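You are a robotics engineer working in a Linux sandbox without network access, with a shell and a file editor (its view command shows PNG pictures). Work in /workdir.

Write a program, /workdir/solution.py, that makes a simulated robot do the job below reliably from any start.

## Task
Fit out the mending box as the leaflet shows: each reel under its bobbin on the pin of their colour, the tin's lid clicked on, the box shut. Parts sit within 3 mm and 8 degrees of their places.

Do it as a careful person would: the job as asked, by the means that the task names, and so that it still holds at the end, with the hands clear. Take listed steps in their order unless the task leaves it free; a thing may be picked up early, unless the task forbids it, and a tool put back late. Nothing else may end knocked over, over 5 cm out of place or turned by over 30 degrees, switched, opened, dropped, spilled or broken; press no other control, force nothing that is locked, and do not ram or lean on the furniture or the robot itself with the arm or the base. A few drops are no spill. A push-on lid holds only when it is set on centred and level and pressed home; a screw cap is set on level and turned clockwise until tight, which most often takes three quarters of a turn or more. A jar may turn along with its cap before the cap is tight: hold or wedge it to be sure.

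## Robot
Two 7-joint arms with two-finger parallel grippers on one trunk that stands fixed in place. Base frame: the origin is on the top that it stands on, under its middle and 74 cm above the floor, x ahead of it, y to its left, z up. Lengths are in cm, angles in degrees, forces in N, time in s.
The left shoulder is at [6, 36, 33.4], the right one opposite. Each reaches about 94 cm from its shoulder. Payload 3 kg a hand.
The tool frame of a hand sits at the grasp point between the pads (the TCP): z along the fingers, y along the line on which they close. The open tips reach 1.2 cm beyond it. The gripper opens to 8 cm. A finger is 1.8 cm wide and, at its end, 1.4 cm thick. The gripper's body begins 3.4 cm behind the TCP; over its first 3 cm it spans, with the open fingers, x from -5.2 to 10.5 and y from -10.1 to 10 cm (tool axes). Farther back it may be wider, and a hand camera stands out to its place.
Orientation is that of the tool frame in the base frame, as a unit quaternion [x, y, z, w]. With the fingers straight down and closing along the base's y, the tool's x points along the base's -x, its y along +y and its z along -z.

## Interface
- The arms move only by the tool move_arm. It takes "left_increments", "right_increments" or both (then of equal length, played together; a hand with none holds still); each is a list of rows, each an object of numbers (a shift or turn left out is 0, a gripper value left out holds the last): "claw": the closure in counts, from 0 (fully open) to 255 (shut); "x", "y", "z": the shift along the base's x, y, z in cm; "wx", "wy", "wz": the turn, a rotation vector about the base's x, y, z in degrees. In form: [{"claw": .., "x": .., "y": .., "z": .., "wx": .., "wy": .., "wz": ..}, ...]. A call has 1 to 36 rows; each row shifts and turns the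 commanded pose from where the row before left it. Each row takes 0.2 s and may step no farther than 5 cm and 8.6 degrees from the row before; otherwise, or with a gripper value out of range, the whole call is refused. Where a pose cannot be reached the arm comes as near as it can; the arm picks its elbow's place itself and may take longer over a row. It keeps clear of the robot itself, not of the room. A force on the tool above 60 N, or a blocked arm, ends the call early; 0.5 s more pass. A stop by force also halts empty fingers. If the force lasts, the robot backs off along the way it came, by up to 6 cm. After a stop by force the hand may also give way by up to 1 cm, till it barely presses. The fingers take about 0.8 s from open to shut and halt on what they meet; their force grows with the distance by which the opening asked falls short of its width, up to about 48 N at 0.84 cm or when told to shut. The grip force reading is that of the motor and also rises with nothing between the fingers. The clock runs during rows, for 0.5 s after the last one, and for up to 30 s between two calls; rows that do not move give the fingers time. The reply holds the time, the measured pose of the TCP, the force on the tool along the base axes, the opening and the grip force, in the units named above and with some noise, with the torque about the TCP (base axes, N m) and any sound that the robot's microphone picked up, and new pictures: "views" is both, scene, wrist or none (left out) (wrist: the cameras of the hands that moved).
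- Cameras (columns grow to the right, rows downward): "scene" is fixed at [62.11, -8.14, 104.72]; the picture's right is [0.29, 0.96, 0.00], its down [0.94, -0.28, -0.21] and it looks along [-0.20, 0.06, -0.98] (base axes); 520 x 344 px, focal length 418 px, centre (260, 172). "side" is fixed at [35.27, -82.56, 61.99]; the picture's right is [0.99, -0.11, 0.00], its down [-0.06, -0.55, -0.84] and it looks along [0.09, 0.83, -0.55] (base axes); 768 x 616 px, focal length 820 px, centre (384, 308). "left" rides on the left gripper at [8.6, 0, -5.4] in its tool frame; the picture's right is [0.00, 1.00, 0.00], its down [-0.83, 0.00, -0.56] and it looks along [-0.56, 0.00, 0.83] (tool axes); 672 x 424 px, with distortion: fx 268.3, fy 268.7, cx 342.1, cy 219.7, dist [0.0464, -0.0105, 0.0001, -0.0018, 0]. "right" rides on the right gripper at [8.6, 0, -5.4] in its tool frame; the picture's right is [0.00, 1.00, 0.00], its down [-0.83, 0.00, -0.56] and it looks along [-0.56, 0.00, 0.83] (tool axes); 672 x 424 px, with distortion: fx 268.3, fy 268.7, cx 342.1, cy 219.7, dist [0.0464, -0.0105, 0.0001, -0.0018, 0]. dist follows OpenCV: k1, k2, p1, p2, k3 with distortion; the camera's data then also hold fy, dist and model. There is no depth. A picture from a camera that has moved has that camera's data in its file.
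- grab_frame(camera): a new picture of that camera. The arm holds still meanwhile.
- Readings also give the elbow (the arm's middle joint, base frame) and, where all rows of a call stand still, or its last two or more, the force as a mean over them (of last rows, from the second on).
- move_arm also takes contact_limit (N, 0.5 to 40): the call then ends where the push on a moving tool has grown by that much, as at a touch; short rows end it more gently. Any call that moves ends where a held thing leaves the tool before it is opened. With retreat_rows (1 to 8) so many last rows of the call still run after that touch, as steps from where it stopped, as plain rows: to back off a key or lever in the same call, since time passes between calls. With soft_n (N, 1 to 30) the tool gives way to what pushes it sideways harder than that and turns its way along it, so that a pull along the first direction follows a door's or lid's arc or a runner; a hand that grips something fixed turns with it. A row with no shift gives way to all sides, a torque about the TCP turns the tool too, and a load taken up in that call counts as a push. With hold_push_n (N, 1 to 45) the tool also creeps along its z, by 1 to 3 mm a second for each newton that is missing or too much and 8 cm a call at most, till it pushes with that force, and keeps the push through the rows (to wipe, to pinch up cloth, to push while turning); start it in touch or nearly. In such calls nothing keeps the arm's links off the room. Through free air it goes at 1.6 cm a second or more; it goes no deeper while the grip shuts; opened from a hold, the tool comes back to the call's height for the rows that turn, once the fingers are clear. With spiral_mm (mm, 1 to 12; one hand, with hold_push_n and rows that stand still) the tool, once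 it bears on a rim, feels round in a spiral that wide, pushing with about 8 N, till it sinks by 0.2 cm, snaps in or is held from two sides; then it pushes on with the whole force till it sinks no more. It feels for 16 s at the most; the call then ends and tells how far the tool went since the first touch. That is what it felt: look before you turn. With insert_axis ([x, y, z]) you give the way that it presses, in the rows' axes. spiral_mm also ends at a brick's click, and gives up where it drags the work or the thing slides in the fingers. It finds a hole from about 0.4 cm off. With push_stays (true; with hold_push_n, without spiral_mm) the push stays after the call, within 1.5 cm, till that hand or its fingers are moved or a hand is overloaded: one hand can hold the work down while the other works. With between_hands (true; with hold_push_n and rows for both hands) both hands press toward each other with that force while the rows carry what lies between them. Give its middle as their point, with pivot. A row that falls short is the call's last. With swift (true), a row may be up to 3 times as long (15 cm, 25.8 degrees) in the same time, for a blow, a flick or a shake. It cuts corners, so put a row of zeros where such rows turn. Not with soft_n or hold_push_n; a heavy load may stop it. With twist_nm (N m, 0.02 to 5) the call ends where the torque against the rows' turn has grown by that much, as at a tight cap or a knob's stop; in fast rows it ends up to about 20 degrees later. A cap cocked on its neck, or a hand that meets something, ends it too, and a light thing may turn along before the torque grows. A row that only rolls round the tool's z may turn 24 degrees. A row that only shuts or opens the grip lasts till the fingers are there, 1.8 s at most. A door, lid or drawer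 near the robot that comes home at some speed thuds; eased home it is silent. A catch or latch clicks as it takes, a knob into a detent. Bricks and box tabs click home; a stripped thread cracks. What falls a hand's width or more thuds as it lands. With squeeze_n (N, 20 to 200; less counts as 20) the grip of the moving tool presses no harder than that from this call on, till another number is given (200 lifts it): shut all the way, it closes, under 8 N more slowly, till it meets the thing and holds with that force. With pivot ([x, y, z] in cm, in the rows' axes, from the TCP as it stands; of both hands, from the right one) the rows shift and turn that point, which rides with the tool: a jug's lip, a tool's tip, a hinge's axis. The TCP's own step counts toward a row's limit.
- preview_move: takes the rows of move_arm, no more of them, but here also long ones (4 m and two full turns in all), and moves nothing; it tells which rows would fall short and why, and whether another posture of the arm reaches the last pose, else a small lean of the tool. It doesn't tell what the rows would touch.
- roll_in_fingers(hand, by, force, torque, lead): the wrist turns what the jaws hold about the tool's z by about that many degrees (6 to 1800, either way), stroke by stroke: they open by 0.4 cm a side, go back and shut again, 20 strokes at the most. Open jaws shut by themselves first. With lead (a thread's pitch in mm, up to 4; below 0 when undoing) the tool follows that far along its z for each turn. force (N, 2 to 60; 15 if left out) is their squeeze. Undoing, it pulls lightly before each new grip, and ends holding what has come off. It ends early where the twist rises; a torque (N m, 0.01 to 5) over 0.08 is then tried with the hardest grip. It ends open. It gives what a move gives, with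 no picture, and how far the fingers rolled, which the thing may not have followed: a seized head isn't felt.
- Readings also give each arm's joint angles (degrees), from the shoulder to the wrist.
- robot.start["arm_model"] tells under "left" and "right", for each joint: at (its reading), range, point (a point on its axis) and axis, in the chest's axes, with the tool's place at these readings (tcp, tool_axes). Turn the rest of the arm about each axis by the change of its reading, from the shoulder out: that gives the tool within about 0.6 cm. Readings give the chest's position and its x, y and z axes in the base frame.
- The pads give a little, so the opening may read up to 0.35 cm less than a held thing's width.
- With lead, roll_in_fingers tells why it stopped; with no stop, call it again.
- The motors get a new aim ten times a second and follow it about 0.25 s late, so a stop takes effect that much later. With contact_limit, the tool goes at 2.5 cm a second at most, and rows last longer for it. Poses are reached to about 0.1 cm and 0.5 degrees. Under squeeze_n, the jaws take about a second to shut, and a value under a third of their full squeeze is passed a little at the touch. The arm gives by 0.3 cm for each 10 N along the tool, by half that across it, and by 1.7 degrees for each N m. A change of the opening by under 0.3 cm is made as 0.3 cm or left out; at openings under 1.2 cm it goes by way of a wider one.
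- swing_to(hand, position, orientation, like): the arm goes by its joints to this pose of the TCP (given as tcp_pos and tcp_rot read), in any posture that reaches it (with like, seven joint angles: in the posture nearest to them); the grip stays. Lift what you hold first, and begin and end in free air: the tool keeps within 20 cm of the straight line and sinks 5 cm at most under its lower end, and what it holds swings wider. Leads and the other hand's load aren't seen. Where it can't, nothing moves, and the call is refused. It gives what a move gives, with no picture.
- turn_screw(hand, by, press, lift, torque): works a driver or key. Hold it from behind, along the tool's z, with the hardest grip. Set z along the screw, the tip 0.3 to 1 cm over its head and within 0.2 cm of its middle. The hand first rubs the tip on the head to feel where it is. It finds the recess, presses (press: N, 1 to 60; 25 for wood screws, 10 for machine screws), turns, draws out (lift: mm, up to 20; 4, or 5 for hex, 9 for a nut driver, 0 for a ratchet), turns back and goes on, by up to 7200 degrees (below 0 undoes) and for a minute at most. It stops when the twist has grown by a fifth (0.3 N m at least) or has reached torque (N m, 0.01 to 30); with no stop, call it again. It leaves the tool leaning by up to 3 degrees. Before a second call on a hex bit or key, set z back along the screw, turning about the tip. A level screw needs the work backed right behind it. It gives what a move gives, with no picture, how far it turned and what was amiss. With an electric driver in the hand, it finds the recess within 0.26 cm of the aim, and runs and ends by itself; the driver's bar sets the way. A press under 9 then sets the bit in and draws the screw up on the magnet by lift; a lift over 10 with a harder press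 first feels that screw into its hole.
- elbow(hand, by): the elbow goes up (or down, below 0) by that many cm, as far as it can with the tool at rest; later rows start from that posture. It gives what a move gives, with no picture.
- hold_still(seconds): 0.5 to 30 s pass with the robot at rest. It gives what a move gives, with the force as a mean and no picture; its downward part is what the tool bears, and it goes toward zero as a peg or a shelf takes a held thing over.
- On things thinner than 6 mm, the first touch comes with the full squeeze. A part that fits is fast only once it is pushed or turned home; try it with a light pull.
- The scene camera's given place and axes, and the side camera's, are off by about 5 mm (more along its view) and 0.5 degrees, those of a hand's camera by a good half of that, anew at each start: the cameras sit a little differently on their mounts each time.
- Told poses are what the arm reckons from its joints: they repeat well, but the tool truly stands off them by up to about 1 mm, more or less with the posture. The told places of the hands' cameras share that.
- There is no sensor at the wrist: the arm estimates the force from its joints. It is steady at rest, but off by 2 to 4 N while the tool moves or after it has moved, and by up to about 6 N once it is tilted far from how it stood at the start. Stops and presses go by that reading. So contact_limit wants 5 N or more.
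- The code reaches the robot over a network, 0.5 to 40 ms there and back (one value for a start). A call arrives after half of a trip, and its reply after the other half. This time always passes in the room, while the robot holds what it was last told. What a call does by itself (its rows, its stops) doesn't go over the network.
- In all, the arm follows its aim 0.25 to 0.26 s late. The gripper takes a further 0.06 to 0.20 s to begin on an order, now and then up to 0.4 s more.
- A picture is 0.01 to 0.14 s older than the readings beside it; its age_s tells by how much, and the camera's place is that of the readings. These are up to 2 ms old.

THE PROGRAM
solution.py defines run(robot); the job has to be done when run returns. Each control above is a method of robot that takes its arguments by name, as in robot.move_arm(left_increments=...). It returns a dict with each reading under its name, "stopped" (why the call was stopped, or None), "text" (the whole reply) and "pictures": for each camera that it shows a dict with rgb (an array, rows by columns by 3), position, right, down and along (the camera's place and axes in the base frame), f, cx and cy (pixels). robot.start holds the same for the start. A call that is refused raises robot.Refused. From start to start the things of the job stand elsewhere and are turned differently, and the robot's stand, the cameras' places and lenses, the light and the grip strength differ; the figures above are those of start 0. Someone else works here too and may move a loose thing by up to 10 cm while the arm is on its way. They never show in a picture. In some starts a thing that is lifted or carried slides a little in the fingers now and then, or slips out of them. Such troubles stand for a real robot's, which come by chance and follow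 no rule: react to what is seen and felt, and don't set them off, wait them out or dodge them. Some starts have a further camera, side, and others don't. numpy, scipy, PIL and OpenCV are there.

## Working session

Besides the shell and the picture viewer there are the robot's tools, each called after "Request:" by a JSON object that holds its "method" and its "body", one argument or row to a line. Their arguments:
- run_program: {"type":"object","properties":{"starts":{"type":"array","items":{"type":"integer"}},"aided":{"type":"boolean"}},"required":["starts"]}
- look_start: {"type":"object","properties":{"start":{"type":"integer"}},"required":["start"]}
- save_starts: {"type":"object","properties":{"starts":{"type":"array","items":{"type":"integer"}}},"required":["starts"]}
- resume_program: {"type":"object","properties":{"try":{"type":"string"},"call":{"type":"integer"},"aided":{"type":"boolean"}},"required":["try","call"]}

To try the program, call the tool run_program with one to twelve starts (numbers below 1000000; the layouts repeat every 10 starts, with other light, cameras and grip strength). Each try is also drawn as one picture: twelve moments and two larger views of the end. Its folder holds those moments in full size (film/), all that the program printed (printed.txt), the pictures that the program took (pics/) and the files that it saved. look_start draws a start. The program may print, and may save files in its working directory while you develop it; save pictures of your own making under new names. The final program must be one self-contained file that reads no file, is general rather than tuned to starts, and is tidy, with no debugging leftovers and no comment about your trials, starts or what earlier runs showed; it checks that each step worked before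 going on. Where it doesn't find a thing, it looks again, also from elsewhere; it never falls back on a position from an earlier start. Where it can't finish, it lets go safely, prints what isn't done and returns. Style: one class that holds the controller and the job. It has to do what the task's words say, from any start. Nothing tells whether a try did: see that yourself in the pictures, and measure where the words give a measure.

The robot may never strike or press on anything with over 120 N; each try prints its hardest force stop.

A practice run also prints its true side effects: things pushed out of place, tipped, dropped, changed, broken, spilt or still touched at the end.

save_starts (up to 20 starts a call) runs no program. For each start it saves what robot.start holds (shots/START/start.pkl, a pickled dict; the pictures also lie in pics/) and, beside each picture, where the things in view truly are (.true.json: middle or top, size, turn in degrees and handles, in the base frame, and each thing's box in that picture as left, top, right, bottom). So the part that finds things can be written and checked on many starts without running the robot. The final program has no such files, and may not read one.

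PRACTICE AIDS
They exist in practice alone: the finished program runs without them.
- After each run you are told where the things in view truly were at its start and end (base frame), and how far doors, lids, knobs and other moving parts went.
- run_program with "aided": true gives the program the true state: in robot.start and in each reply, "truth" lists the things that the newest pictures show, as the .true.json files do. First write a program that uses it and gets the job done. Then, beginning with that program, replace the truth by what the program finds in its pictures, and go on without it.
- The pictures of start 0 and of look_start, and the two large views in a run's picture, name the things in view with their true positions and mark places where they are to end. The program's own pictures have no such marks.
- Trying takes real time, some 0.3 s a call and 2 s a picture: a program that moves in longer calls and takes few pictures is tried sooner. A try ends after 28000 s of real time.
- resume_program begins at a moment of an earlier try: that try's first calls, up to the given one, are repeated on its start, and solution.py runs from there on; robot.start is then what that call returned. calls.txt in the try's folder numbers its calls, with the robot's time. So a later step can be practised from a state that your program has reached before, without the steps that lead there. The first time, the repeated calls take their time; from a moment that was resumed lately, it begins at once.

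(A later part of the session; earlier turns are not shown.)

```bash
cd /workdir && wc -l src/*.py solution.py && cat src/d_job.py | head -700
```

```text
   141 src/a_geometry.py
   269 src/b_shapes.py
   368 src/c_vision.py
   794 src/d_job.py
  1643 solution.py
  3215 total
# --------------------------------------------------------------------- job

SURE = 0.3
ATTEMPTS = 6
MAT_MIDDLE, MAT_HALF = np.array([0.6, -5.9]), np.array([38.6, 16.1])
LEVEL = (1, 1, 0.1, 0, 0, 5)


class MendingBox:
    """Drives the left arm through the leaflet's steps; the right arm keeps out of the way."""

    def __init__(self, robot):
        self.robot = robot
        self.reply = robot.start
        self.hand = self.aim = self.read_pose("left")
        self.told_mount = inverse(self.hand) @ camera_pose(robot.start["pictures"]["left"])
        self.mount = self.told_mount
        self.shoulders = {side: np.array(robot.start["arm_model"][side]["point"][0]) for side in ("left", "right")}
        self.things = kit()
        self.box = self.mat = self.view = None
        self.room, self.feet = [], []
        self.held = self.in_hand = None
        self.clicked = False

    # ---- the arm

    def read_pose(self, side):
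        pose = frame(*self.reply[f"{side}_tcp_pos"])
        pose[:3, :3] = Rotation.from_quat(self.reply[f"{side}_tcp_rot"]).as_matrix()
        return pose @ FINGERS_DOWN

    @property
    def width(self):
        return self.reply["left_gripper_width"]

    def bearing(self, pose):
        """The hand's yaw at this place with its last joint in the middle of its range."""
        way = pose[:2, 3] - self.shoulders["left"][:2]
        return np.degrees(np.arctan2(way[1], way[0])) + np.mean(self.robot.start["arm_model"]["left"]["range"][6])

    def wrist_turn(self, pose):
        return wrap(yaw_of(pose) - self.bearing(pose))

    def path(self, start, end, step):
        """Poses along a straight line, eased at both ends, turning the way that the wrist allows."""
        ends = []
        for pose in (start, end):
            yaw = self.bearing(pose) + self.wrist_turn(pose)
            ends.append(np.r_[pose[:3, 3], yaw, rotation_vector(frame(yaw=-yaw) @ pose)])
        change = ends[1] - ends[0]
        rows = max(np.linalg.norm(change[:3]) / step, (abs(change[3]) + np.linalg.norm(change[4:])) / 8.4)
        pace = np.ones(max(1, int(np.ceil(rows))))
        if step > 1 and rows > 0.5:
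            pace = np.r_[0.5, pace[1:], 0.5]
        states = ends[0] + np.outer(np.cumsum(pace) / pace.sum(), change)
        return [frame(*state[:4], lean=state[4:]) for state in states]

    @staticmethod
    def rows_along(poses):
        steps = [np.r_[b[:3, 3] - a[:3, 3], rotation_vector(b @ inverse(a))] for a, b in zip(poses, poses[1:])]
        return [dict(zip(("x", "y", "z", "wx", "wy", "wz"), map(float, step))) for step in steps]

    def play(self, rows, **options):
        """Run rows on the left arm; tells whether they ran to their end without a touch."""
        for first in range(0, len(rows), 36):
            self.reply = self.robot.move_arm(left_increments=rows[first:first + 36], **options)
            self.hand = self.read_pose("left")
            self.clicked |= any(sound in str(self.reply.get("heard")) for sound in ("snap", "click"))
            note(self, options)  #DBG
            stopped = self.reply["stopped"] or ""
            if stopped:
                self.aim = self.hand
            if self.held and ("left the tool" in stopped or self.width < 0.4 * self.held.width):
                self.held.pose = frame(*self.hand[:2, 3], self.mat[2, 3])
                self.held.lost, self.held = True, None
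                raise RuntimeError("it slipped out of the fingers")
            if stopped and "contact_limit" not in options:
                raise RuntimeError(f"the arm was stopped: {stopped}")
            if stopped:
                return False
        return True

    @staticmethod
    def claw(width):
        return int(round(255 * (1 - np.clip(width / 8, 0, 1))))

    def follow(self, poses, opening=None, **options):
        """Go through the poses; `opening` is a row's number and the width that the fingers take from there on."""
        rows = self.rows_along([self.aim] + poses)
        if opening:
            rows[opening[0]]["claw"] = self.claw(opening[1])
        self.aim = poses[-1]
        return self.play(rows, **options)

    def move(self, pose, step=3.5, **options):
        return self.follow(self.path(self.aim, pose, step), **options)

    def settle(self, pose, within, size):
        """Take out what the arm falls short of a nearby pose in free air, for a thing of this half size."""
        for _ in range(3):
            turn = np.radians(np.linalg.norm(rotation_vector(pose @ inverse(self.hand))))
            log("    settle", (inverse(pose) @ self.hand)[:3, 3], rotation_vector(inverse(pose) @ self.hand))  #DBG
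            if max(np.linalg.norm((pose - self.hand)[:3, 3] * [1, 1, 0.5]), turn * size) < within:
                break
            self.aim = self.hand
            self.move(pose, 1.0)
        self.aim = self.hand

    def open_to(self, width):
        self.play([{"claw": self.claw(width)}, {"z": 0.0}])

    def grip(self, force):
        self.play([{"claw": 255}, {"z": 0.0}, {"z": 0.0}], squeeze_n=force)

    def carried_points(self):
        points = [PALM_POINTS, finger_points(self.width)]
        if self.held:
            points.append(carry(self.in_hand, self.held.shape.edges[:, :3]))
        return np.vstack(points)

    def cruising_height(self, pose):
        """The height at which a hand turned like this, and its load, clear everything on the mat."""
        top = max(self.box[2, 3] + PIN_TOP, *[block.pose[2, 3] + abs(block.pose[2, :3]) @ block.half
                                               for block in self.blocks(but=self.held)])
        return top + 0.8 - (self.carried_points() @ pose[2, :3]).min()

    def above(self, pose):
        return raised(pose, max(0, self.cruising_height(pose) - pose[2, 3]))

    def travel(self, *stops, width=None):
        """Rise, and pass over the things to above the last stop, giving the leaflet a wide berth."""
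        corner = self.above(self.aim)
        poses = self.path(self.aim, corner, 1.5) if corner[2, 3] > self.aim[2, 3] + 0.1 else []
        opening, points = width and (len(poses), width), self.carried_points()[::3]
        for stop in stops:
            stop = self.above(stop)
            for pose in self.path(corner, stop, 3.0)[:-1]:
                depth = 0.5 - distance_to(carry(pose, points), self.room[:1]).min()
                poses.append(frame(*(-1.15 * max(depth, 0) * self.mat[:3, 1])) @ pose)
            poses.append(stop)
            corner = stop
        poses = [p for a, b in zip([self.aim] + poses, poses)
                 for p in (self.path(a, b, 3) if np.linalg.norm(b[:3, 3] - a[:3, 3]) > 4.5 else [b])]
        self.follow(poses + poses[-1:], opening)

    def lower(self, pose):
        """Shift to over a pose and feel the way down to it between the pads; tells whether that way was free."""
        way = UP - pose[2, 1] * pose[:3, 1]
        over = frame(*(way / way[2] * (self.aim[2, 3] - pose[2, 3]))) @ pose
        return self.follow(self.path(self.aim, over, 1) + self.path(over, pose, 0.5), contact_limit=10)

    def within_reach(self, pose):
        poses = self.path(self.aim, self.above(pose), 3.0)
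        rows = self.rows_along([self.aim, *poses[2:-1:3], poses[-1], pose])
        return "fall short" not in self.robot.preview_move(left_increments=rows)["text"]

    def move_right(self, pose, width):
        """Take the right hand straight to a pose and then set its fingers; gives their opening."""
        start = self.read_pose("right")
        change = np.r_[(pose - start)[:3, 3], rotation_vector(pose @ inverse(start))]
        count = int(max(np.linalg.norm(change[:3]) / 3, np.linalg.norm(change[3:]) / 7)) + 5
        rows = self.rows_along([nudged(start, share * change) for share in np.linspace(0, 1, min(count, 33))])
        self.reply = self.robot.move_arm(right_increments=rows + [{"z": 0.0}, {"claw": self.claw(width)}, {"z": 0.0}])
        log("  right", (self.read_pose("right") - pose)[:3, 3], rotation_vector(self.read_pose("right") @ inverse(pose)), self.reply["right_joint angles"], self.reply["right_gripper_width"], self.reply["stopped"])  #DBG
        return self.reply["right_gripper_width"]

    def park_right_arm(self):
        self.move_right(frame(*(self.shoulders["right"] + [39, -12, 34]), yaw=-30), 8)

    # ---- looking

    def look(self):
        """A picture from the hand's camera, which also gives the hand's pose more finely."""
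        self.reply = {**self.reply, **self.robot.grab_frame(camera="left")}
        picture = self.reply["pictures"]["left"]
        self.hand = camera_pose(picture) @ inverse(self.told_mount)
        self.view = make_view(picture, self.hand @ self.mount, blocks_at(self.hand, finger_blocks(self.width)))
        self.view.hand = self.hand
        keep(self, self.view)  #DBG
        return self.view

    def pose_of(self, thing):
        if thing is self.held:
            return self.hand @ self.in_hand
        return self.box @ thing.home if thing.done else thing.pose

    def blocks(self, but=None, box=True):
        """The space taken by all that has been found."""
        blocks = self.feet + (blocks_at(self.box, BOX.blocks) if box else [])
        for thing in self.things:
            if thing is not but and not thing.lost:
                blocks += blocks_at(self.pose_of(thing), thing.shape.blocks)
        return blocks

    def ground(self):
        """The box's floor, the mat and the table."""
        return (blocks_at(self.box, [brick(0, 0, -5, 0, 12.8, 8.3)])
                + blocks_at(self.mat, [brick(*MAT_MIDDLE, -5, 0, *MAT_HALF), brick(0, 0, -9, -0.6, 99, 99)]))

    def find_box(self, view, near, radius, height, enough=0.25):
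        rests = [frame(z=near[2], yaw=yaw) for yaw in range(0, 360, 4)]
        sightings = search(view, BOX, rests, near, radius, self.blocks(box=False), height, count=2)
        log("box", sightings[:1])  #DBG
        if sightings and sightings[0].score > enough:
            self.box = sightings[0].pose
            return True
        return False

    def track_box(self, view):
        """Bring the box's pose up to date; tells whether the view shows the box."""
        blocks = self.blocks(box=False)
        sighting = judge([view], BOX, fit([view], BOX, self.box, LEVEL, blocks), blocks)
        if sighting.edges < 0.45:
            sighting = max(sighting, home_in(view, BOX, self.box, blocks), key=lambda s: s.edges)
        log("  track box", sighting.seen, [sighting], self.box)  #DBG
        if sighting.edges > 0.35:
            self.box = sighting.pose
            return True
        return self.find_box(view, self.box[:3, 3], 14, 0.1)

    def look_down(self, place, height, turn):
        """A view from so high above a place on the mat, with the wrist turned so far from its middle."""
        place = self.mat @ frame(*carry(inverse(self.mat), place[:3, 3])[:2].clip([-27, -24], [42, 5]), height)
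        self.travel(frame(*place[:3, 3], self.bearing(place) + turn), width=8)
        return self.look()

    def look_round(self, place, height=13):
        turns = sorted((-135, -45, 45, 135), reverse=bool(self.wrist_turn(self.aim) > 0))
        return [self.look_down(place, height, turn) for turn in turns]

    def first_views(self):
        """Views of the table from the scene camera, and then from the raised hand too."""
        for y in (None, -10, 10):
            if y is not None:
                self.move(frame(52, y, 34, -30))
                yield self.look()
            picture = self.robot.grab_frame(camera="scene")["pictures"]["scene"]
            yield make_view(picture, camera_pose(picture))

    def get_bearings(self):
        self.park_right_arm()
        for view in self.first_views():
            if self.find_box(view, np.array([45.0, 0, 1]), 55, 0.1, 0.1):
                first = self.box
                self.lay_out_room(first)
                if self.calibrate() or self.calibrate():
                    moved = np.abs(carry(self.box - first, BOX.edges[:, :3])).max() > 3
                    return self.lay_out_room(raised(first, (self.box - first)[2, 3]) if moved else self.box)
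        raise RuntimeError("the box was not found")

    def lay_out_room(self, box):
        """The mat's frame, and what the hand has to keep clear of: the leaflet and the robot's feet."""
        self.mat = box @ frame(z=BOX_FOOT)
        leaflet = blocks_at(self.mat @ frame(-3, 12, lean=(-29, 0, 0)), [brick(0, 10, -5, 33, 32, 10)])
        self.room = leaflet + [drum(0, 0, 0, 60, 9), drum(*self.shoulders["right"][:2], 0, 45, 10)]

    def inside_mat(self, points):
        """How far the points lie inside the mat's wooden border."""
        return (MAT_HALF - abs(carry(inverse(self.mat), points)[..., :2] - MAT_MIDDLE)).min(-1)

    def calibrate(self):
        """Find how the camera sits on the hand, from views of the box and the fingers; tells whether they agree."""
        views, traces, pads = [], [], []
        for turn, height in ((50, 20.5), (120, 13.5), (35, 11.5), (-50, 13.5), (-130, 11.5)):
            view = self.look_down(self.box @ frame(0, -1), height, turn)
            if not self.find_box(view, self.box[:3, 3], 14, 0.5 if views else 1.2):
                if not views:
                    return False
                continue
            pose = fit([view], BOX, self.box, (1, 1, 1, 1, 1, 1))
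            rough = fit([changed(view, blocks=[])], Record(edges=PAD_LINES, blocks=[], middle=np.zeros(3)),
                        self.find_pads(view), (1, 1, 1, 0, 0, 0))
            views.append(view)
            traces.append(trace(view, outline(view, BOX, pose), pose, 1.5))
            pads.append(trace(view, PAD_LINES, rough, 1.5))

        def errors(values):
            mount = nudged(self.told_mount, values[:6])
            box = nudged(self.box, np.r_[values[6:9], 0, 0, values[9]])
            wobbles = values[10:].reshape(-1, 6)
            parts = []
            for view, traced, pad, wobble in zip(views, traces, pads, wobbles):
                parts += [misses(view, traced, box, nudged(view.hand, wobble) @ mount),
                          misses(view, pad, np.eye(4), mount)]
            parts = np.concatenate(parts)
            return np.r_[parts / (1 + (parts / 0.3) ** 2) ** 0.25, (wobbles * [30, 30, 30, 12, 12, 12]).ravel(), values[:6]]

        values = least_squares(errors, np.zeros(10 + 6 * len(views))).x
        log("calibration", len(views), np.percentile(abs(errors(values)), [50, 85, 95]), abs(values[10:]).max(), abs(values[:6]).max())  #DBG
        if len(views) < 3 or np.percentile(abs(errors(values)), 90) > 0.7 or abs(values[10:]).max() > 0.25:
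            return False
        self.mount = nudged(self.told_mount, values[:6])
        self.box = nudged(self.box, np.r_[values[6:9], 0, 0, values[9]])
        log("mount", values[:6].round(3).tolist(), "wobble", abs(values[10:].reshape(-1, 6)).max(0).round(3).tolist(), self.box[:3, 3], yaw_of(self.box), [len(p.points) for p in pads])  #DBG
< truncated lines 302-449 >
...           view = changed(self.view, pose=pose @ self.mount, blocks=blocks_at(pose, finger_blocks(plan.opening)))
            counts.append(len(outline(view, thing.shape, thing.pose, blocks)))
        return next(pose for pose, count in zip(poses, counts) if count >= 0.7 * max(counts))

    def reach_round(self, thing, tried):
        """Bring the open fingers round a thing, following it if it is moved; gives the plan of the grip."""
        for _ in range(3):
            plan, before = self.plan_grasp(thing, tried), thing.pose
            self.travel(self.vantage(thing, plan), width=plan.opening)
            high = self.look()
            self.locate(high, thing)
            if np.abs(thing.pose - before).max() < 0.6:
                break
        else:
            raise RuntimeError("its place is not clear")
        self.aim = self.hand
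        if tilt_of(plan.hand) > 3:
            self.travel(thing.pose @ plan.pose)
        if not self.lower(thing.pose @ plan.pose) and (self.hand - thing.pose @ plan.pose)[2, 3] > 0.25:
            tried.append(plan.hand)
            raise RuntimeError("the fingers met something on their way down")
        low, shape, blocks = self.look(), thing.shape, self.blocks(but=thing)
        lean = 3 * (tilt_of(thing.pose) > 0.01)
        slack = (0.3, 0.3, 0.05, lean, lean, 5 * bool(shape.symmetry or lean))
        sighting = judge([low], shape, fit([high, low], shape, thing.pose, slack, blocks), blocks)
        if sighting.edges < 0.25:
            sighting = judge([low], shape, polish([high, low], shape, thing.pose, blocks, 0.25).pose, blocks)
        log("  low", sighting.seen, [sighting], thing.pose)  #DBG
        shift = np.linalg.norm(((sighting.pose - thing.pose) @ plan.pose)[:3, 3])
        if sighting.seen > 30:
            if sighting.edges < 0.22 or shift > 0.6:
                tried.append(plan.hand)
                raise RuntimeError("it is not between the fingers")
            thing.pose = sighting.pose
        self.settle(thing.pose @ plan.pose, 0.12, shape.half.max())
        return plan

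    def pick(self, thing, tried):
        """Take a thing up; tells whether it is held so that it can go straight into the box."""
        plan = self.reach_round(thing, tried)
        off = inverse(self.hand) @ thing.pose @ plan.pose
        self.in_hand = frame(off[0, 3], 0, off[2, 3], lean=rotation_vector(off) * [0, 1, 0]) @ inverse(plan.squared)
        self.grip(200 if thing.shape.symmetry else 25)
        log("  gripped", self.width, self.reply["left_grasp_force"], self.in_hand[:3, 3])  #DBG
        if not max(0.15, plan.width - 0.7) < self.width < plan.width + 0.4:
            self.open_to(plan.opening)
            tried.append(plan.hand)
            raise RuntimeError("the grip missed it")
        self.held = thing
        self.see_in_hand(self.look(), standing=True)
        self.move(raised(self.aim, 1.2), 0.6)
        return plan.drawback < 1

    def turn_on_edge(self):
        """Hand a divider that is held flat to the right hand, which turns it on edge, and take it back."""
        thing = self.held
        self.travel(frame(*(self.shoulders["right"] + [46, 33, -6]), yaw=-90))
        middle = carry(self.pose_of(thing), thing.shape.middle)
        vice = frame(*middle, lean=(90, 0, 0)) @ frame(z=thing.shape.half[0] - 0.6)
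        self.move_right(vice @ frame(z=8), 4)
        passed = 0.2 < self.move_right(vice, 0) < 0.7
        if passed:
            self.held = None
            self.open_to(5)
            self.move(raised(self.aim, 4), 1.0)
            vice = vice @ frame(yaw=90 * np.sign(self.in_hand[1, 2]))
            self.move_right(vice, 0)
            self.in_hand = frame(self.in_hand[0, 3], 0, -thing.grip[2])
            self.move(frame(*self.aim[:2, 3], middle[2] - thing.shape.middle[2] + thing.grip[2], -90), 1.0)
            self.grip(200)
            self.held = thing
        self.move_right(vice, 4)
        self.move_right(vice @ frame(z=8), 4)
        self.park_right_arm()
        if not passed:
            raise RuntimeError("the right hand missed it")

    def see_in_hand(self, view, standing=False):
        """Bring the held thing's pose in the fingers up to date. While it still stands, its height is known."""
        shape, axes, blocks = self.held.shape, view.hand[:3, :3], self.blocks(but=self.held)
        pose, turns = view.hand @ self.in_hand, bool(shape.symmetry)
        slack = (0.01, 0.01, 0.005, 0.03, 0.03 + 0.2 * (shape is BOX_LID), 0.2 * turns)
        sighting = steady = judge([view], shape, fit([view], shape, pose, slack, blocks, axes, (2, 1.5)), blocks)
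        if not self.held.board:
            if standing:
                slides, slack = grid(span(0.3, 0.03), [0], [0], [0], [0], [0]), (0.1, 0.1, 0.02, 0.3, 0.3, 2 * turns)
            else:
                slides, slack = grid(span(0.8, 0.1), [0], span(0.8, 0.1), [0], span(12, 2), [0]), (0.2, 0.05, 0.2, 0.3, 3, turns)
            moved = best_of([view], shape, pose, view.hand @ nudged_all(np.eye(4), slides, np.zeros(3)) @ self.in_hand, 0.8, blocks)
            moved = judge([view], shape, fit([view], shape, moved, slack, blocks, axes), blocks)
            pixels = edge_pixels(view, shape.edges, np.array([moved.pose, steady.pose]))[0]
            shift = np.median(np.linalg.norm(pixels[0] - pixels[1], axis=1))
            if standing or (shift > 1.5 and moved.edges > 1.25 * max(steady.edges, 0.2)):
                sighting = moved
        log("  in hand", [steady], view.hand, *(["| SLID" * (not standing) or "|", [sighting], view.hand] * (sighting is not steady)))  #DBG
        self.in_hand = inverse(view.hand) @ sighting.pose

    def goal(self, home, yaw):
        """The hand's pose, turned as near to this yaw as it may be, with which the held thing is at `home`."""
        spin = yaw - yaw_of(home @ inverse(self.in_hand))
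        if self.held.shape.symmetry:
            spin = 180 * round(spin / 180)
        return home @ frame(yaw=spin) @ inverse(self.in_hand)

    def bring(self, goal):
        """Carry the held thing to above the hand's pose `goal`; the box's lid is turned clear of the leaflet."""
        stops = [goal]
        if self.held.shape is BOX_LID and abs(wrap(yaw_of(goal) - yaw_of(self.aim))) > 10:
            stops[:0] = [frame(*carry(self.mat, (0, -8, 0)), yaw_of(pose)) for pose in (self.aim, goal)]
        self.travel(*stops)

    def best_goal(self, home):
        """The hand's pose with the most room round it in which the held thing is at `home`."""
        blocks = self.blocks(but=self.held)
        return max((self.goal(home, yaw) for yaw in range(0, 360, 5)), key=lambda g: self.merit(g, self.width + 0.5, blocks))

    def hover(self, thing):
        """Carry the held thing to over its home, wherever the box now is; gives the hand's yaw there."""
        for _ in range(3):
            before, goal = self.box, self.best_goal(self.box @ thing.home)
            log("  place yaw", wrap(yaw_of(goal) - yaw_of(self.box)), self.merit(goal, self.width + 0.5, self.blocks(but=thing)))  #DBG
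            self.bring(self.above(goal) @ frame(1, 0, 3) if thing.shape is BOX_LID else goal)
            view = self.look()
            self.see_in_hand(view)
            if not self.track_box(view):
                break
            if np.abs((self.box - before) @ thing.home).max() < 0.8:
                self.aim = self.hand
                return yaw_of(goal)
        raise RuntimeError("the box is no longer where it was")

    def push_home(self, goal, snug):
        """Go down to the goal by feel, and push on from within `snug` of it; gives how far above it the hand ends."""
        self.move(raised(goal, -0.3), 0.25, contact_limit=8)
        log("  inserted", (inverse(goal) @ self.hand)[:3, 3], self.reply["left_ft_force"], self.width)  #DBG
        if 0.1 < self.hand[2, 3] - goal[2, 3] < snug:
            self.move(raised(goal, -1.0), 0.2, contact_limit=22)
            log("  pushed", (inverse(goal) @ self.hand)[:3, 3], self.reply["left_ft_force"], self.width)  #DBG
        return self.hand[2, 3] - goal[2, 3]

    def slot_in(self, thing):
        """Dip one end of a divider into the box and bring it up to the wall; then level it and slide it down."""
        yaw = self.hover(thing)
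        goal = self.goal(self.box @ thing.home, yaw)
        corner = self.in_hand[:3, 3] - [thing.shape.half[0], 0, 0]

        def dipped(inward, height, rise):
            pitch = -np.degrees(rise / (2 * thing.shape.half[0]))
            return nudged(goal, np.r_[inward * goal[:3, 0] + height * UP, pitch * goal[:3, 1]], corner)

        start = dipped(0.45, LIP_TOP + 0.35, 1.0)
        if self.lower(start):
            self.settle(start, 0.07, thing.shape.half[0])
            stops = [self.aim, dipped(0.45, 2.85, 1.0), dipped(-0.14, 2.85, 1.0), dipped(-0.18, 2.85, 0.5),
                     dipped(-0.22, 2.85, 0), dipped(-0.17, 2.75, 0)]
            if self.follow([pose for a, b in zip(stops, stops[1:]) for pose in self.path(a, b, 0.25)], contact_limit=14):
                self.track_box(self.look())
                goal = self.goal(self.box @ thing.home, yaw)
                log("  level", (inverse(goal) @ self.hand)[:3, 3], rotation_vector(inverse(goal) @ self.hand))  #DBG
                goal = goal @ frame(x=(inverse(goal) @ self.hand)[0, 3])
                self.settle(raised(goal, 2.75), 0.08, thing.shape.half[0])
                if self.push_home(goal, thing.snug) < 1.0:
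                    return
        raise RuntimeError("it did not go into its place")

    def insert(self, thing):
        """Seat the held thing straight down on its pin, in its ring or on its rim."""
        self.clicked &= thing.shape is not TIN_LID
        for offset in ((0, 0), (0, 0), (0.15, 0), (-0.15, 0)):
            yaw = self.hover(thing)
            goal = self.goal(self.box @ thing.home, yaw) @ frame(*offset)
            if self.lower(raised(goal, thing.entry + 0.35)):
                self.see_in_hand(self.look())
                goal = self.goal(self.box @ thing.home, yaw) @ frame(*offset)
                self.settle(raised(goal, thing.entry + 0.3), 0.06, thing.shape.half.max())
                self.push_home(goal, 0 if thing.shape is TIN_LID else thing.snug)
                self.see_in_hand(self.look())
                proud = (inverse(self.box @ thing.home) @ self.pose_of(thing))[2, 3]
                if proud < (thing.snug if thing.shape is TIN_LID else 0.22):
                    return
            self.move(self.above(self.aim), 1.0)
        raise RuntimeError("it did not go into its place")

    def release(self):
        """Let go of the held thing where it stands, and rise clear of it."""
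        thing = self.held
        thing.pose, self.held = self.pose_of(thing), None
        self.open_to(self.width + 0.5)
        self.move(self.above(self.aim), 1.0)

    def plan_set_down(self, thing):
        """The hand's pose that leaves the held thing on a free spot of the mat: upright if it can, else on its side."""
        blocks, plans = self.blocks(but=thing), []
        spots = carry(self.mat, grid(range(-18, 35, 2), range(-18, 3, 2), [0]))
        room = np.minimum(distance_to(spots + 0.5 * UP, blocks), self.inside_mat(spots)).clip(None, 5)
        room -= 0.03 * np.linalg.norm(spots - self.hand[:3, 3], axis=1)
        for _ in range(4):
            spot, free = spots[room.argmax()], room.max()
            room -= 9 * (np.linalg.norm(spots - spot, axis=1) < 5)
            for yaw, pitch in grid(range(0, 360, 20), span(60, 3)):
                hand = frame(*spot, yaw, (0, pitch, 0))
                hand = raised(hand, spot[2] - carry(hand @ self.in_hand, thing.shape.edges[:, :3])[:, 2].min())
                tilt = tilt_of(hand @ self.in_hand)
                tilt = min(tilt, 180 - tilt) if thing.two_faced else tilt
                drawback = min(tilt / 8 + (tilt / 22) ** 4, 6 + abs(tilt - 90) / 4, 10 + (180 - tilt) / 6)
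                if drawback < 12:
                    plans.append(Record(hand=hand, worth=self.merit(hand, self.width + 0.5, blocks) - drawback + free / 2))
        plan = self.best_in_reach(plans)
        log("  set down", (inverse(self.mat) @ plan.hand)[:3, 3], "hand tilt", tilt_of(plan.hand), "thing tilt", tilt_of(plan.hand @ self.in_hand), plan.worth)  #DBG
        return plan.hand

    def set_down(self):
        """Put the held thing on the mat: a divider or the box's lid where it first stood, others on a free spot."""
        thing = self.held
        if thing.board and tilt_of(self.in_hand) > 45:
            self.turn_on_edge()
        self.move(self.above(self.aim), 1.0)
        self.see_in_hand(self.look())
        goal = self.best_goal(thing.berth) if thing.shape.symmetry else self.plan_set_down(thing)
        self.bring(goal)
        self.aim = self.hand
        if self.lower(raised(goal, 1.2)):
            self.settle(raised(goal, 1.2), 0.06, thing.shape.half.max())
            self.push_home(goal, 0)
        self.release()
        thing.lost = True

    def press_on(self, thing):
        """Press on the middle of a thing with the shut fingers; the tin's lid harder and harder, till it clicks."""
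        blocks, middle = self.blocks(but=thing), carry(thing.pose, (0, 0, thing.shape.height + FINGER_TIP))
        top = max((frame(*middle, yaw_of(self.aim) + turn) for turn in range(0, 360, 30)),
                  key=lambda pose: min(self.merit(pose, 0, blocks), 3))
        self.travel(top)
        self.grip(25)
        if self.lower(raised(top, 0.6)):
            self.settle(raised(top, 0.6), 0.08, 1)
        for force, step in ((22, 0.2), (36, 0.2), (40, 0.35)):
            self.move(raised(self.aim, -1 - force / 20), step, contact_limit=force)
            log("  press", (inverse(top) @ self.hand)[:3, 3], self.reply["left_ft_force"])  #DBG
            if self.clicked or thing.shape is not TIN_LID:
                return self.move(self.above(self.aim), 1.0)
        raise RuntimeError("it did not click")

    def near_home(self, thing, pose, proud=0.0):
        off = inverse(self.box @ thing.home) @ pose
        askew = abs(wrap(yaw_of(off), 180)) * bool(thing.shape.symmetry)
        rim = np.radians(max(tilt_of(off), askew)) * thing.shape.half.max()
        return np.hypot(*off[:2, 3]) < 0.28 and max(abs(off[2, 3]), rim) < 0.25 + proud and tilt_of(off) < 8

    def is_home(self, views, thing):
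        home, blocks = self.box @ thing.home, self.blocks(but=thing)
        slack = (0.3, 0.3, 0.1, 2, 2, 2 * bool(thing.shape.symmetry))
        sighting = judge(views, thing.shape, fit(views, thing.shape, home, slack, blocks), blocks)
        log("  result", sighting.seen, [sighting], home)  #DBG
        return sighting.edges > 0.2 and self.near_home(thing, sighting.pose)

    # ---- the leaflet's steps

    def fetch(self, thing, tried):
```

```bash
cd /workdir && sed -n 300,452p src/d_job.py
```

```text
    def rests(self, thing, yaws=range(0, 180, 5)):
        """The ways in which a thing may stand on the mat."""
        return [frame(z=self.mat[2, 3], yaw=yaw_of(self.mat) + yaw) for yaw in (yaws if thing.shape.symmetry else [0])]

    def standing(self, views, thing, near, radius, rests):
        """Sightings of a thing standing on the mat, best first. The mat's wooden border is no divider."""
        sightings = identify(views, thing.shape, rests, near[:3, 3], radius, self.blocks(but=thing) + self.ground()[:1])
        return [sighting for sighting in sightings if not thing.board or self.inside_mat(sighting.pose[:3, 3]) > 1.2]

    def spot(self, views, thing, near, radius, rests, enough=0.27):
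        """Search the views for a thing standing on the mat; tells whether it was found."""
        sightings = self.standing(views, thing, near, radius, rests)
        log("  spot " + thing.name, sightings[:1], self.mat if sightings else "", [round(float(s.score), 2) for s in sightings if np.abs(s.pose - sightings[0].pose).max() > 1.5][:2])  #DBG
        if sightings and sightings[0].score > enough:
            thing.pose, thing.lost = sightings[0].pose, False
            return True
        return False

    def survey(self):
        """Look along the whole mat for every thing, the large ones first."""
        views = []
        for x in (31, 14, -4, -20):
            self.travel(self.mat @ frame(x, -6, 16, 195), width=8)
            views.append(self.look())
        middle = self.mat @ frame(*MAT_MIDDLE)
        for thing in sorted(self.things, key=lambda t: -t.shape.half.max()):
            if not self.spot(views, thing, middle, 48, self.rests(thing, (0, 90))) and thing.shape.symmetry:
                self.spot(views, thing, middle, 48, self.rests(thing))
        for thing in self.things:
            thing.berth = thing.pose
            if thing.board and not thing.lost:
                self.feet += blocks_at(thing.pose, DIVIDER_FEET)

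    def seek(self, views, thing, place):
        """Search views from all round a place for a thing that may lie anyhow."""
        shape, blocks = thing.shape, self.blocks(but=thing) + self.ground() + self.room
        solids = [block for block in blocks if not block.round or block.half.min() > 0.65]
        starts = [sighting.pose for sighting in self.standing(views, thing, place, 20, self.rests(thing))[:3]]
        best = likeliest([polish(views, shape, pose, blocks) for pose in (*starts, place, self.box @ thing.home)], shape, solids)
        if thing.board:
            turns = [frame(yaw=yaw, lean=(0, pitch, 0)) @ frame(lean=(roll, 0, 0)) for yaw, pitch, roll in
                     grid(range(0, 180, 2), [-14, -7, -3, 0, 0, 3, 7, 14], [-90, -90, *span(120, 30), 90, 90])]
        elif shape.symmetry:
            turns = [frame(yaw=yaw, lean=(a, b, 0)) for yaw, a, b in grid(range(0, 180, 4), span(18, 6), span(12, 6))]
        else:
            turns = [frame(yaw=yaw, lean=(tilt, 0, 0)) for yaw, tilt in grid(range(0, 360, 5), [*range(0, 181, 15), 90, 90, 90])]
        underside = changed(shape, key=int(shape.patches[0, 6]), anchor=shape.patches[0, :3])
        for guise in (shape, underside):
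            if best.score < 0.5:
                best = likeliest(hunt(views, guise, np.r_[place[:2, 3], self.mat[2, 3]], turns, blocks, solids)
                                 + [judge(views, shape, best.pose, blocks)], shape, solids)
        flipped = best.pose @ frame(z=shape.height, lean=(180, 0, 0))
        if not thing.two_faced:
            best = likeliest([polish(views, shape, pose, blocks, 0.15) for pose in (best.pose, flipped)], shape, solids)
        elif tilt_of(best.pose) > 90:
            best.pose = flipped
        if not shape.symmetry and tilt_of(best.pose) < 6:
            best.pose = frame(*(carry(best.pose, shape.middle) - shape.middle))
        log("  seek " + thing.name, float(best.score), [best], self.mat, "tilt", tilt_of(best.pose))  #DBG
        if best.score > 0.27:
            thing.pose, thing.lost = best.pose, False

    def look_for(self, thing):
        """Search for a missing thing round its last place, then everywhere; gives the views that show it."""
        places = [self.mat @ frame(*at) for at in ((0, 0), (22, 2), (14, -15), (-8, -15), (-24, 0), (36, -10))]
        for place in places if thing.pose is None else [thing.pose] + places:
            views = self.look_round(place, 16 if thing.shape.symmetry else 13)
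            disturbed = [other for other in self.things if not (other.lost or other.done)
                         and np.linalg.norm((other.pose - place)[:2, 3]) < 12 and self.is_gone(views, other)]
            for other in disturbed:
                other.lost = True
            for each in disturbed + [thing]:
                self.seek(views, each, place)
            if not thing.lost:
                return views
        raise RuntimeError("it was not found")

    def is_gone(self, views, thing):
        """Whether the views show the place of a thing without it."""
        blocks = self.blocks(but=thing)
        sighting = judge(views, thing.shape, fit(views, thing.shape, self.pose_of(thing), LEVEL, blocks), blocks)
        log("  there?", thing.name, sighting.seen, [sighting], self.pose_of(thing))  #DBG
        return sighting.seen > 80 and sighting.edges < 0.2

    def locate(self, view, thing):
        """Bring the pose of a thing that should be in view up to date."""
        blocks = self.blocks(but=thing) + self.ground()
        sighting = home_in(view, thing.shape, thing.pose, self.blocks(but=thing))
        still = judge([view], thing.shape, fit([view], thing.shape, thing.pose, 0.03 * np.array(LEVEL), blocks), blocks)
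        log("  locate", [sighting], thing.pose, "still", float(still.score))  #DBG
        if sighting.score > max(SURE, still.score - 0.05):
            thing.pose = sighting.pose
        elif still.score < 0.2 and not self.spot([view], thing, thing.pose, 12, self.rests(thing), 0.45):
            raise RuntimeError("it is no longer where it was")

    # ---- taking and setting down

    def comfort(self, pose):
        """Up to 1, how far a pose of the hand keeps from the room and from the ends of the wrist's range."""
        room = distance_to(carry(pose, PALM_POINTS), self.room).min()
        turn = abs(self.wrist_turn(pose))
        return min(room, 3 * room, 1) - 0.002 * turn - 0.2 * max(turn - 140, 0)

    def merit(self, pose, width, blocks):
        """How good a pose of the hand is: room round the fingers and the palm, and comfort."""
        near = [b for b in blocks if np.linalg.norm((b.pose - pose)[:3, 3]) < 14 + b.half.max()]
        points = carry(pose, finger_points(width)), carry(pose, PALM_POINTS)
        fingers, palm = distance_to(points[0][20:], near).min(), distance_to(points[1], near).min()
        ground = [distance_to(part, self.ground()).min() - gap for part, gap in zip(points, (0.07, 0.4))]
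        return 4 * min(fingers, 0.8) + 2 * min(palm, 0.3) + 10 * min(fingers, palm, 3 * min(ground), 0) + self.comfort(pose)

    def best_in_reach(self, plans):
        """Of plans with a hand's pose and a worth, the best that the arm can reach."""
        plans = sorted(plans, key=lambda plan: -plan.worth)
        while plans:
            if self.within_reach(plans[0].hand):
                return plans[0]
            plans = [plan for plan in plans if np.abs((plan.hand - plans[0].hand) * [1, 1, 1, 0.05]).max() > 0.15]
        raise RuntimeError("it is out of reach")

    def plan_grasp(self, thing, tried):
        """The best grip on a thing as it lies, with the fingers' opening; hand poses that were tried come last."""
        blocks, plans = self.blocks(but=thing), []
        for grip in grips(thing):
            hand = thing.pose @ grip.pose
            if tilt_of(hand) < 63 and abs(hand[2, 1]) < 0.5:
                again = sum(np.abs((hand - old) * [1, 1, 1, 0.2]).max() < 0.25 for old in tried)
                for spare, drawback in ((1.4, 0), (0.6, 1.8)):
                    worth = self.merit(hand, grip.width + spare, blocks) - grip.drawback - drawback - 1.5 * again
                    plans.append(changed(grip, hand=hand, opening=grip.width + spare, worth=worth))
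        plan = self.best_in_reach(plans)
        log("  grasp worth", plan.worth, "drawback", plan.drawback, "open", plan.opening, "tilt", tilt_of(plan.hand), "in hand", tilt_of(plan.pose), plan.pose[:3, 3])  #DBG
        return plan

    def vantage(self, thing, plan):
        """Above a grasp, turned from it no more than it takes to see the thing well; a board never edge-on."""
        turns = (0, 60, -60, 120, -120, 180)[thing.board:6 - thing.board]
        poses = [self.above(frame(*plan.hand[:3, 3], yaw_of(plan.hand) + turn)) for turn in turns]
        poses = [pose for pose in poses if self.comfort(pose) > 0.2] or [max(poses, key=self.comfort)]
        blocks, counts = self.blocks(but=thing), []
        for pose in poses:
            view = changed(self.view, pose=pose @ self.mount, blocks=blocks_at(pose, finger_blocks(plan.opening)))
            counts.append(len(outline(view, thing.shape, thing.pose, blocks)))
        return next(pose for pose, count in zip(poses, counts) if count >= 0.7 * max(counts))

    def reach_round(self, thing, tried):
        """Bring the open fingers round a thing, following it if it is moved; gives the plan of the grip."""
        for _ in range(3):
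            plan, before = self.plan_grasp(thing, tried), thing.pose
            self.travel(self.vantage(thing, plan), width=plan.opening)
            high = self.look()
            self.locate(high, thing)
```

```bash
cd /workdir && sed -n 698,800p src/d_job.py; cat dev/x_drops.py dev/x_boards.py dev/x_round.py; cat dev/build.py
```

```text
    # ---- the leaflet's steps

    def fetch(self, thing, tried):
        """Get a thing into the fingers the right way up, standing it up first if need be.

        Where it turns out to lie in its place already, gives the views that show that.
        """
        for _ in range(5):
            if thing.lost:
                views = self.look_for(thing)
                thing.berth = thing.pose if thing.berth is None else thing.berth
                if len(tried) % 3 < 2 and self.near_home(thing, thing.pose, thing.snug / 2):
                    tried.append(np.eye(4))
                    return views
            if self.pick(thing, tried):
                return []
            self.set_down()
        raise RuntimeError("it could not be stood up")

    def fit_in(self, thing, tried):
        """One go at a thing: fetch it, seat it, let go and check it."""
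        views = self.fetch(thing, tried)
        if self.held:
            if thing.board:
                self.slot_in(thing)
            else:
                self.insert(thing)
            self.release()
        if not self.clicked if thing.shape is TIN_LID else views and not self.near_home(thing, thing.pose):
            self.press_on(thing)
            views = []
        if not views:
            views = [self.look()]
            if thing.shape is not BOX_LID:
                self.track_box(views[0])
        thing.done = self.is_home(views, thing)
        if not thing.done:
            raise RuntimeError("it does not sit in its place")

    def recover(self, thing):
        """After a mishap, empty the hand, doubt where the thing is and make sure of the box."""
        self.aim = self.hand
        if self.held:
            self.set_down()
        self.move(self.above(self.aim), 1.0)
        thing.lost = True
        if not any(self.track_box(self.look_down(self.box, 20, turn)) for turn in (-45, 45, -120)) and thing.shape is not BOX_LID:
            raise RuntimeError("the box was not found")

    def work_on(self, thing):
        tried = []
        for attempt in range(ATTEMPTS):
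            log("==", thing.name, self.reply["clock"])  #DBG
            try:
                if attempt:
                    self.recover(thing)
                return self.fit_in(thing, tried)
            except (RuntimeError, self.robot.Refused) as trouble:
                print(f"{thing.name}: {trouble}")
                log("TROUBLE", trouble)  #DBG
        raise RuntimeError(f"the {thing.name} could not be fitted")

    def inspect(self, contents):
        """Look into the box from all round, and fit again what is no longer in its place."""
        views = self.look_round(self.box)
        self.track_box(views[0])
        for thing in [thing for thing in contents if self.is_gone(views, thing)]:
            thing.done, thing.lost = False, True
            self.work_on(thing)

    def withdraw(self):
        """Empty the hand, by feel if nothing else works, and raise it clear."""
        self.aim = self.hand
        for step in (self.set_down, lambda: self.move(raised(self.aim, -30), 0.5, contact_limit=8), self.release):
            try:
                if self.held:
                    step()
            except (RuntimeError, self.robot.Refused) as trouble:
                print(f"While letting go: {trouble}")
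        self.move(raised(self.aim, 12), 2.0, contact_limit=30)

    def run(self):
        *contents, lid = self.things
        try:
            self.get_bearings()
            self.survey()
            for thing in contents:
                self.work_on(thing)
            self.inspect(contents)
            self.work_on(lid)
        except (RuntimeError, self.robot.Refused) as trouble:
            print(f"Stopped, as {trouble}. Not done: " + ", ".join(t.name for t in self.things if not t.done))
        self.withdraw()


def run(robot):
    MendingBox(robot).run()


_work, _play = MendingBox.work_on, MendingBox.play
_DROP = Record(armed=False, dice=None)


def _playing(self, rows, **options):
    if _DROP.armed and self.held and len(rows) > 9 and not options:
        _DROP.armed = False
        n = min(len(rows), 32)
        at = int(_DROP.dice.integers(int(0.3 * n), n))
        rows = rows[:at + 4]
        rows[at]["claw"] = self.claw(self.width + 0.6)
        thing, self.held = self.held, None
        _play(self, rows, **options)
        self.aim = self.hand
        thing.pose, thing.lost = frame(*self.hand[:2, 3], self.mat[2, 3]), True
        raise RuntimeError("DROPPED")
    return _play(self, rows, **options)


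def _working(self, thing):
    if _DROP.dice is None:
        _DROP.dice = np.random.default_rng(int(self.robot.start["pictures"]["left"]["rgb"].sum()))
    _DROP.armed = _DROP.dice.random() < CHANCE(thing)
    if CHANCE(thing) >= 0:
        _work(self, thing)


MendingBox.work_on, MendingBox.play = _working, _playing
CHANCE = lambda thing: 0.7 if thing.board else -1
MendingBox.inspect = lambda *a: None
CHANCE = lambda thing: 0 if thing.board else 0.3
import os,sys
src=''.join(open('/workdir/src/'+f).read() for f in sorted(os.listdir('/workdir/src')) if f.endswith('.py'))
if 'final' in sys.argv: src=''.join(l for l in src.splitlines(True) if '#DBG' not in l)
else:
    src+=open('/workdir/dev/debug_tail.py').read()
    for extra in sys.argv[1:]: src+=open(extra).read()
compile(src,'solution.py','exec');open('/workdir/solution.py','w').write(src)
```

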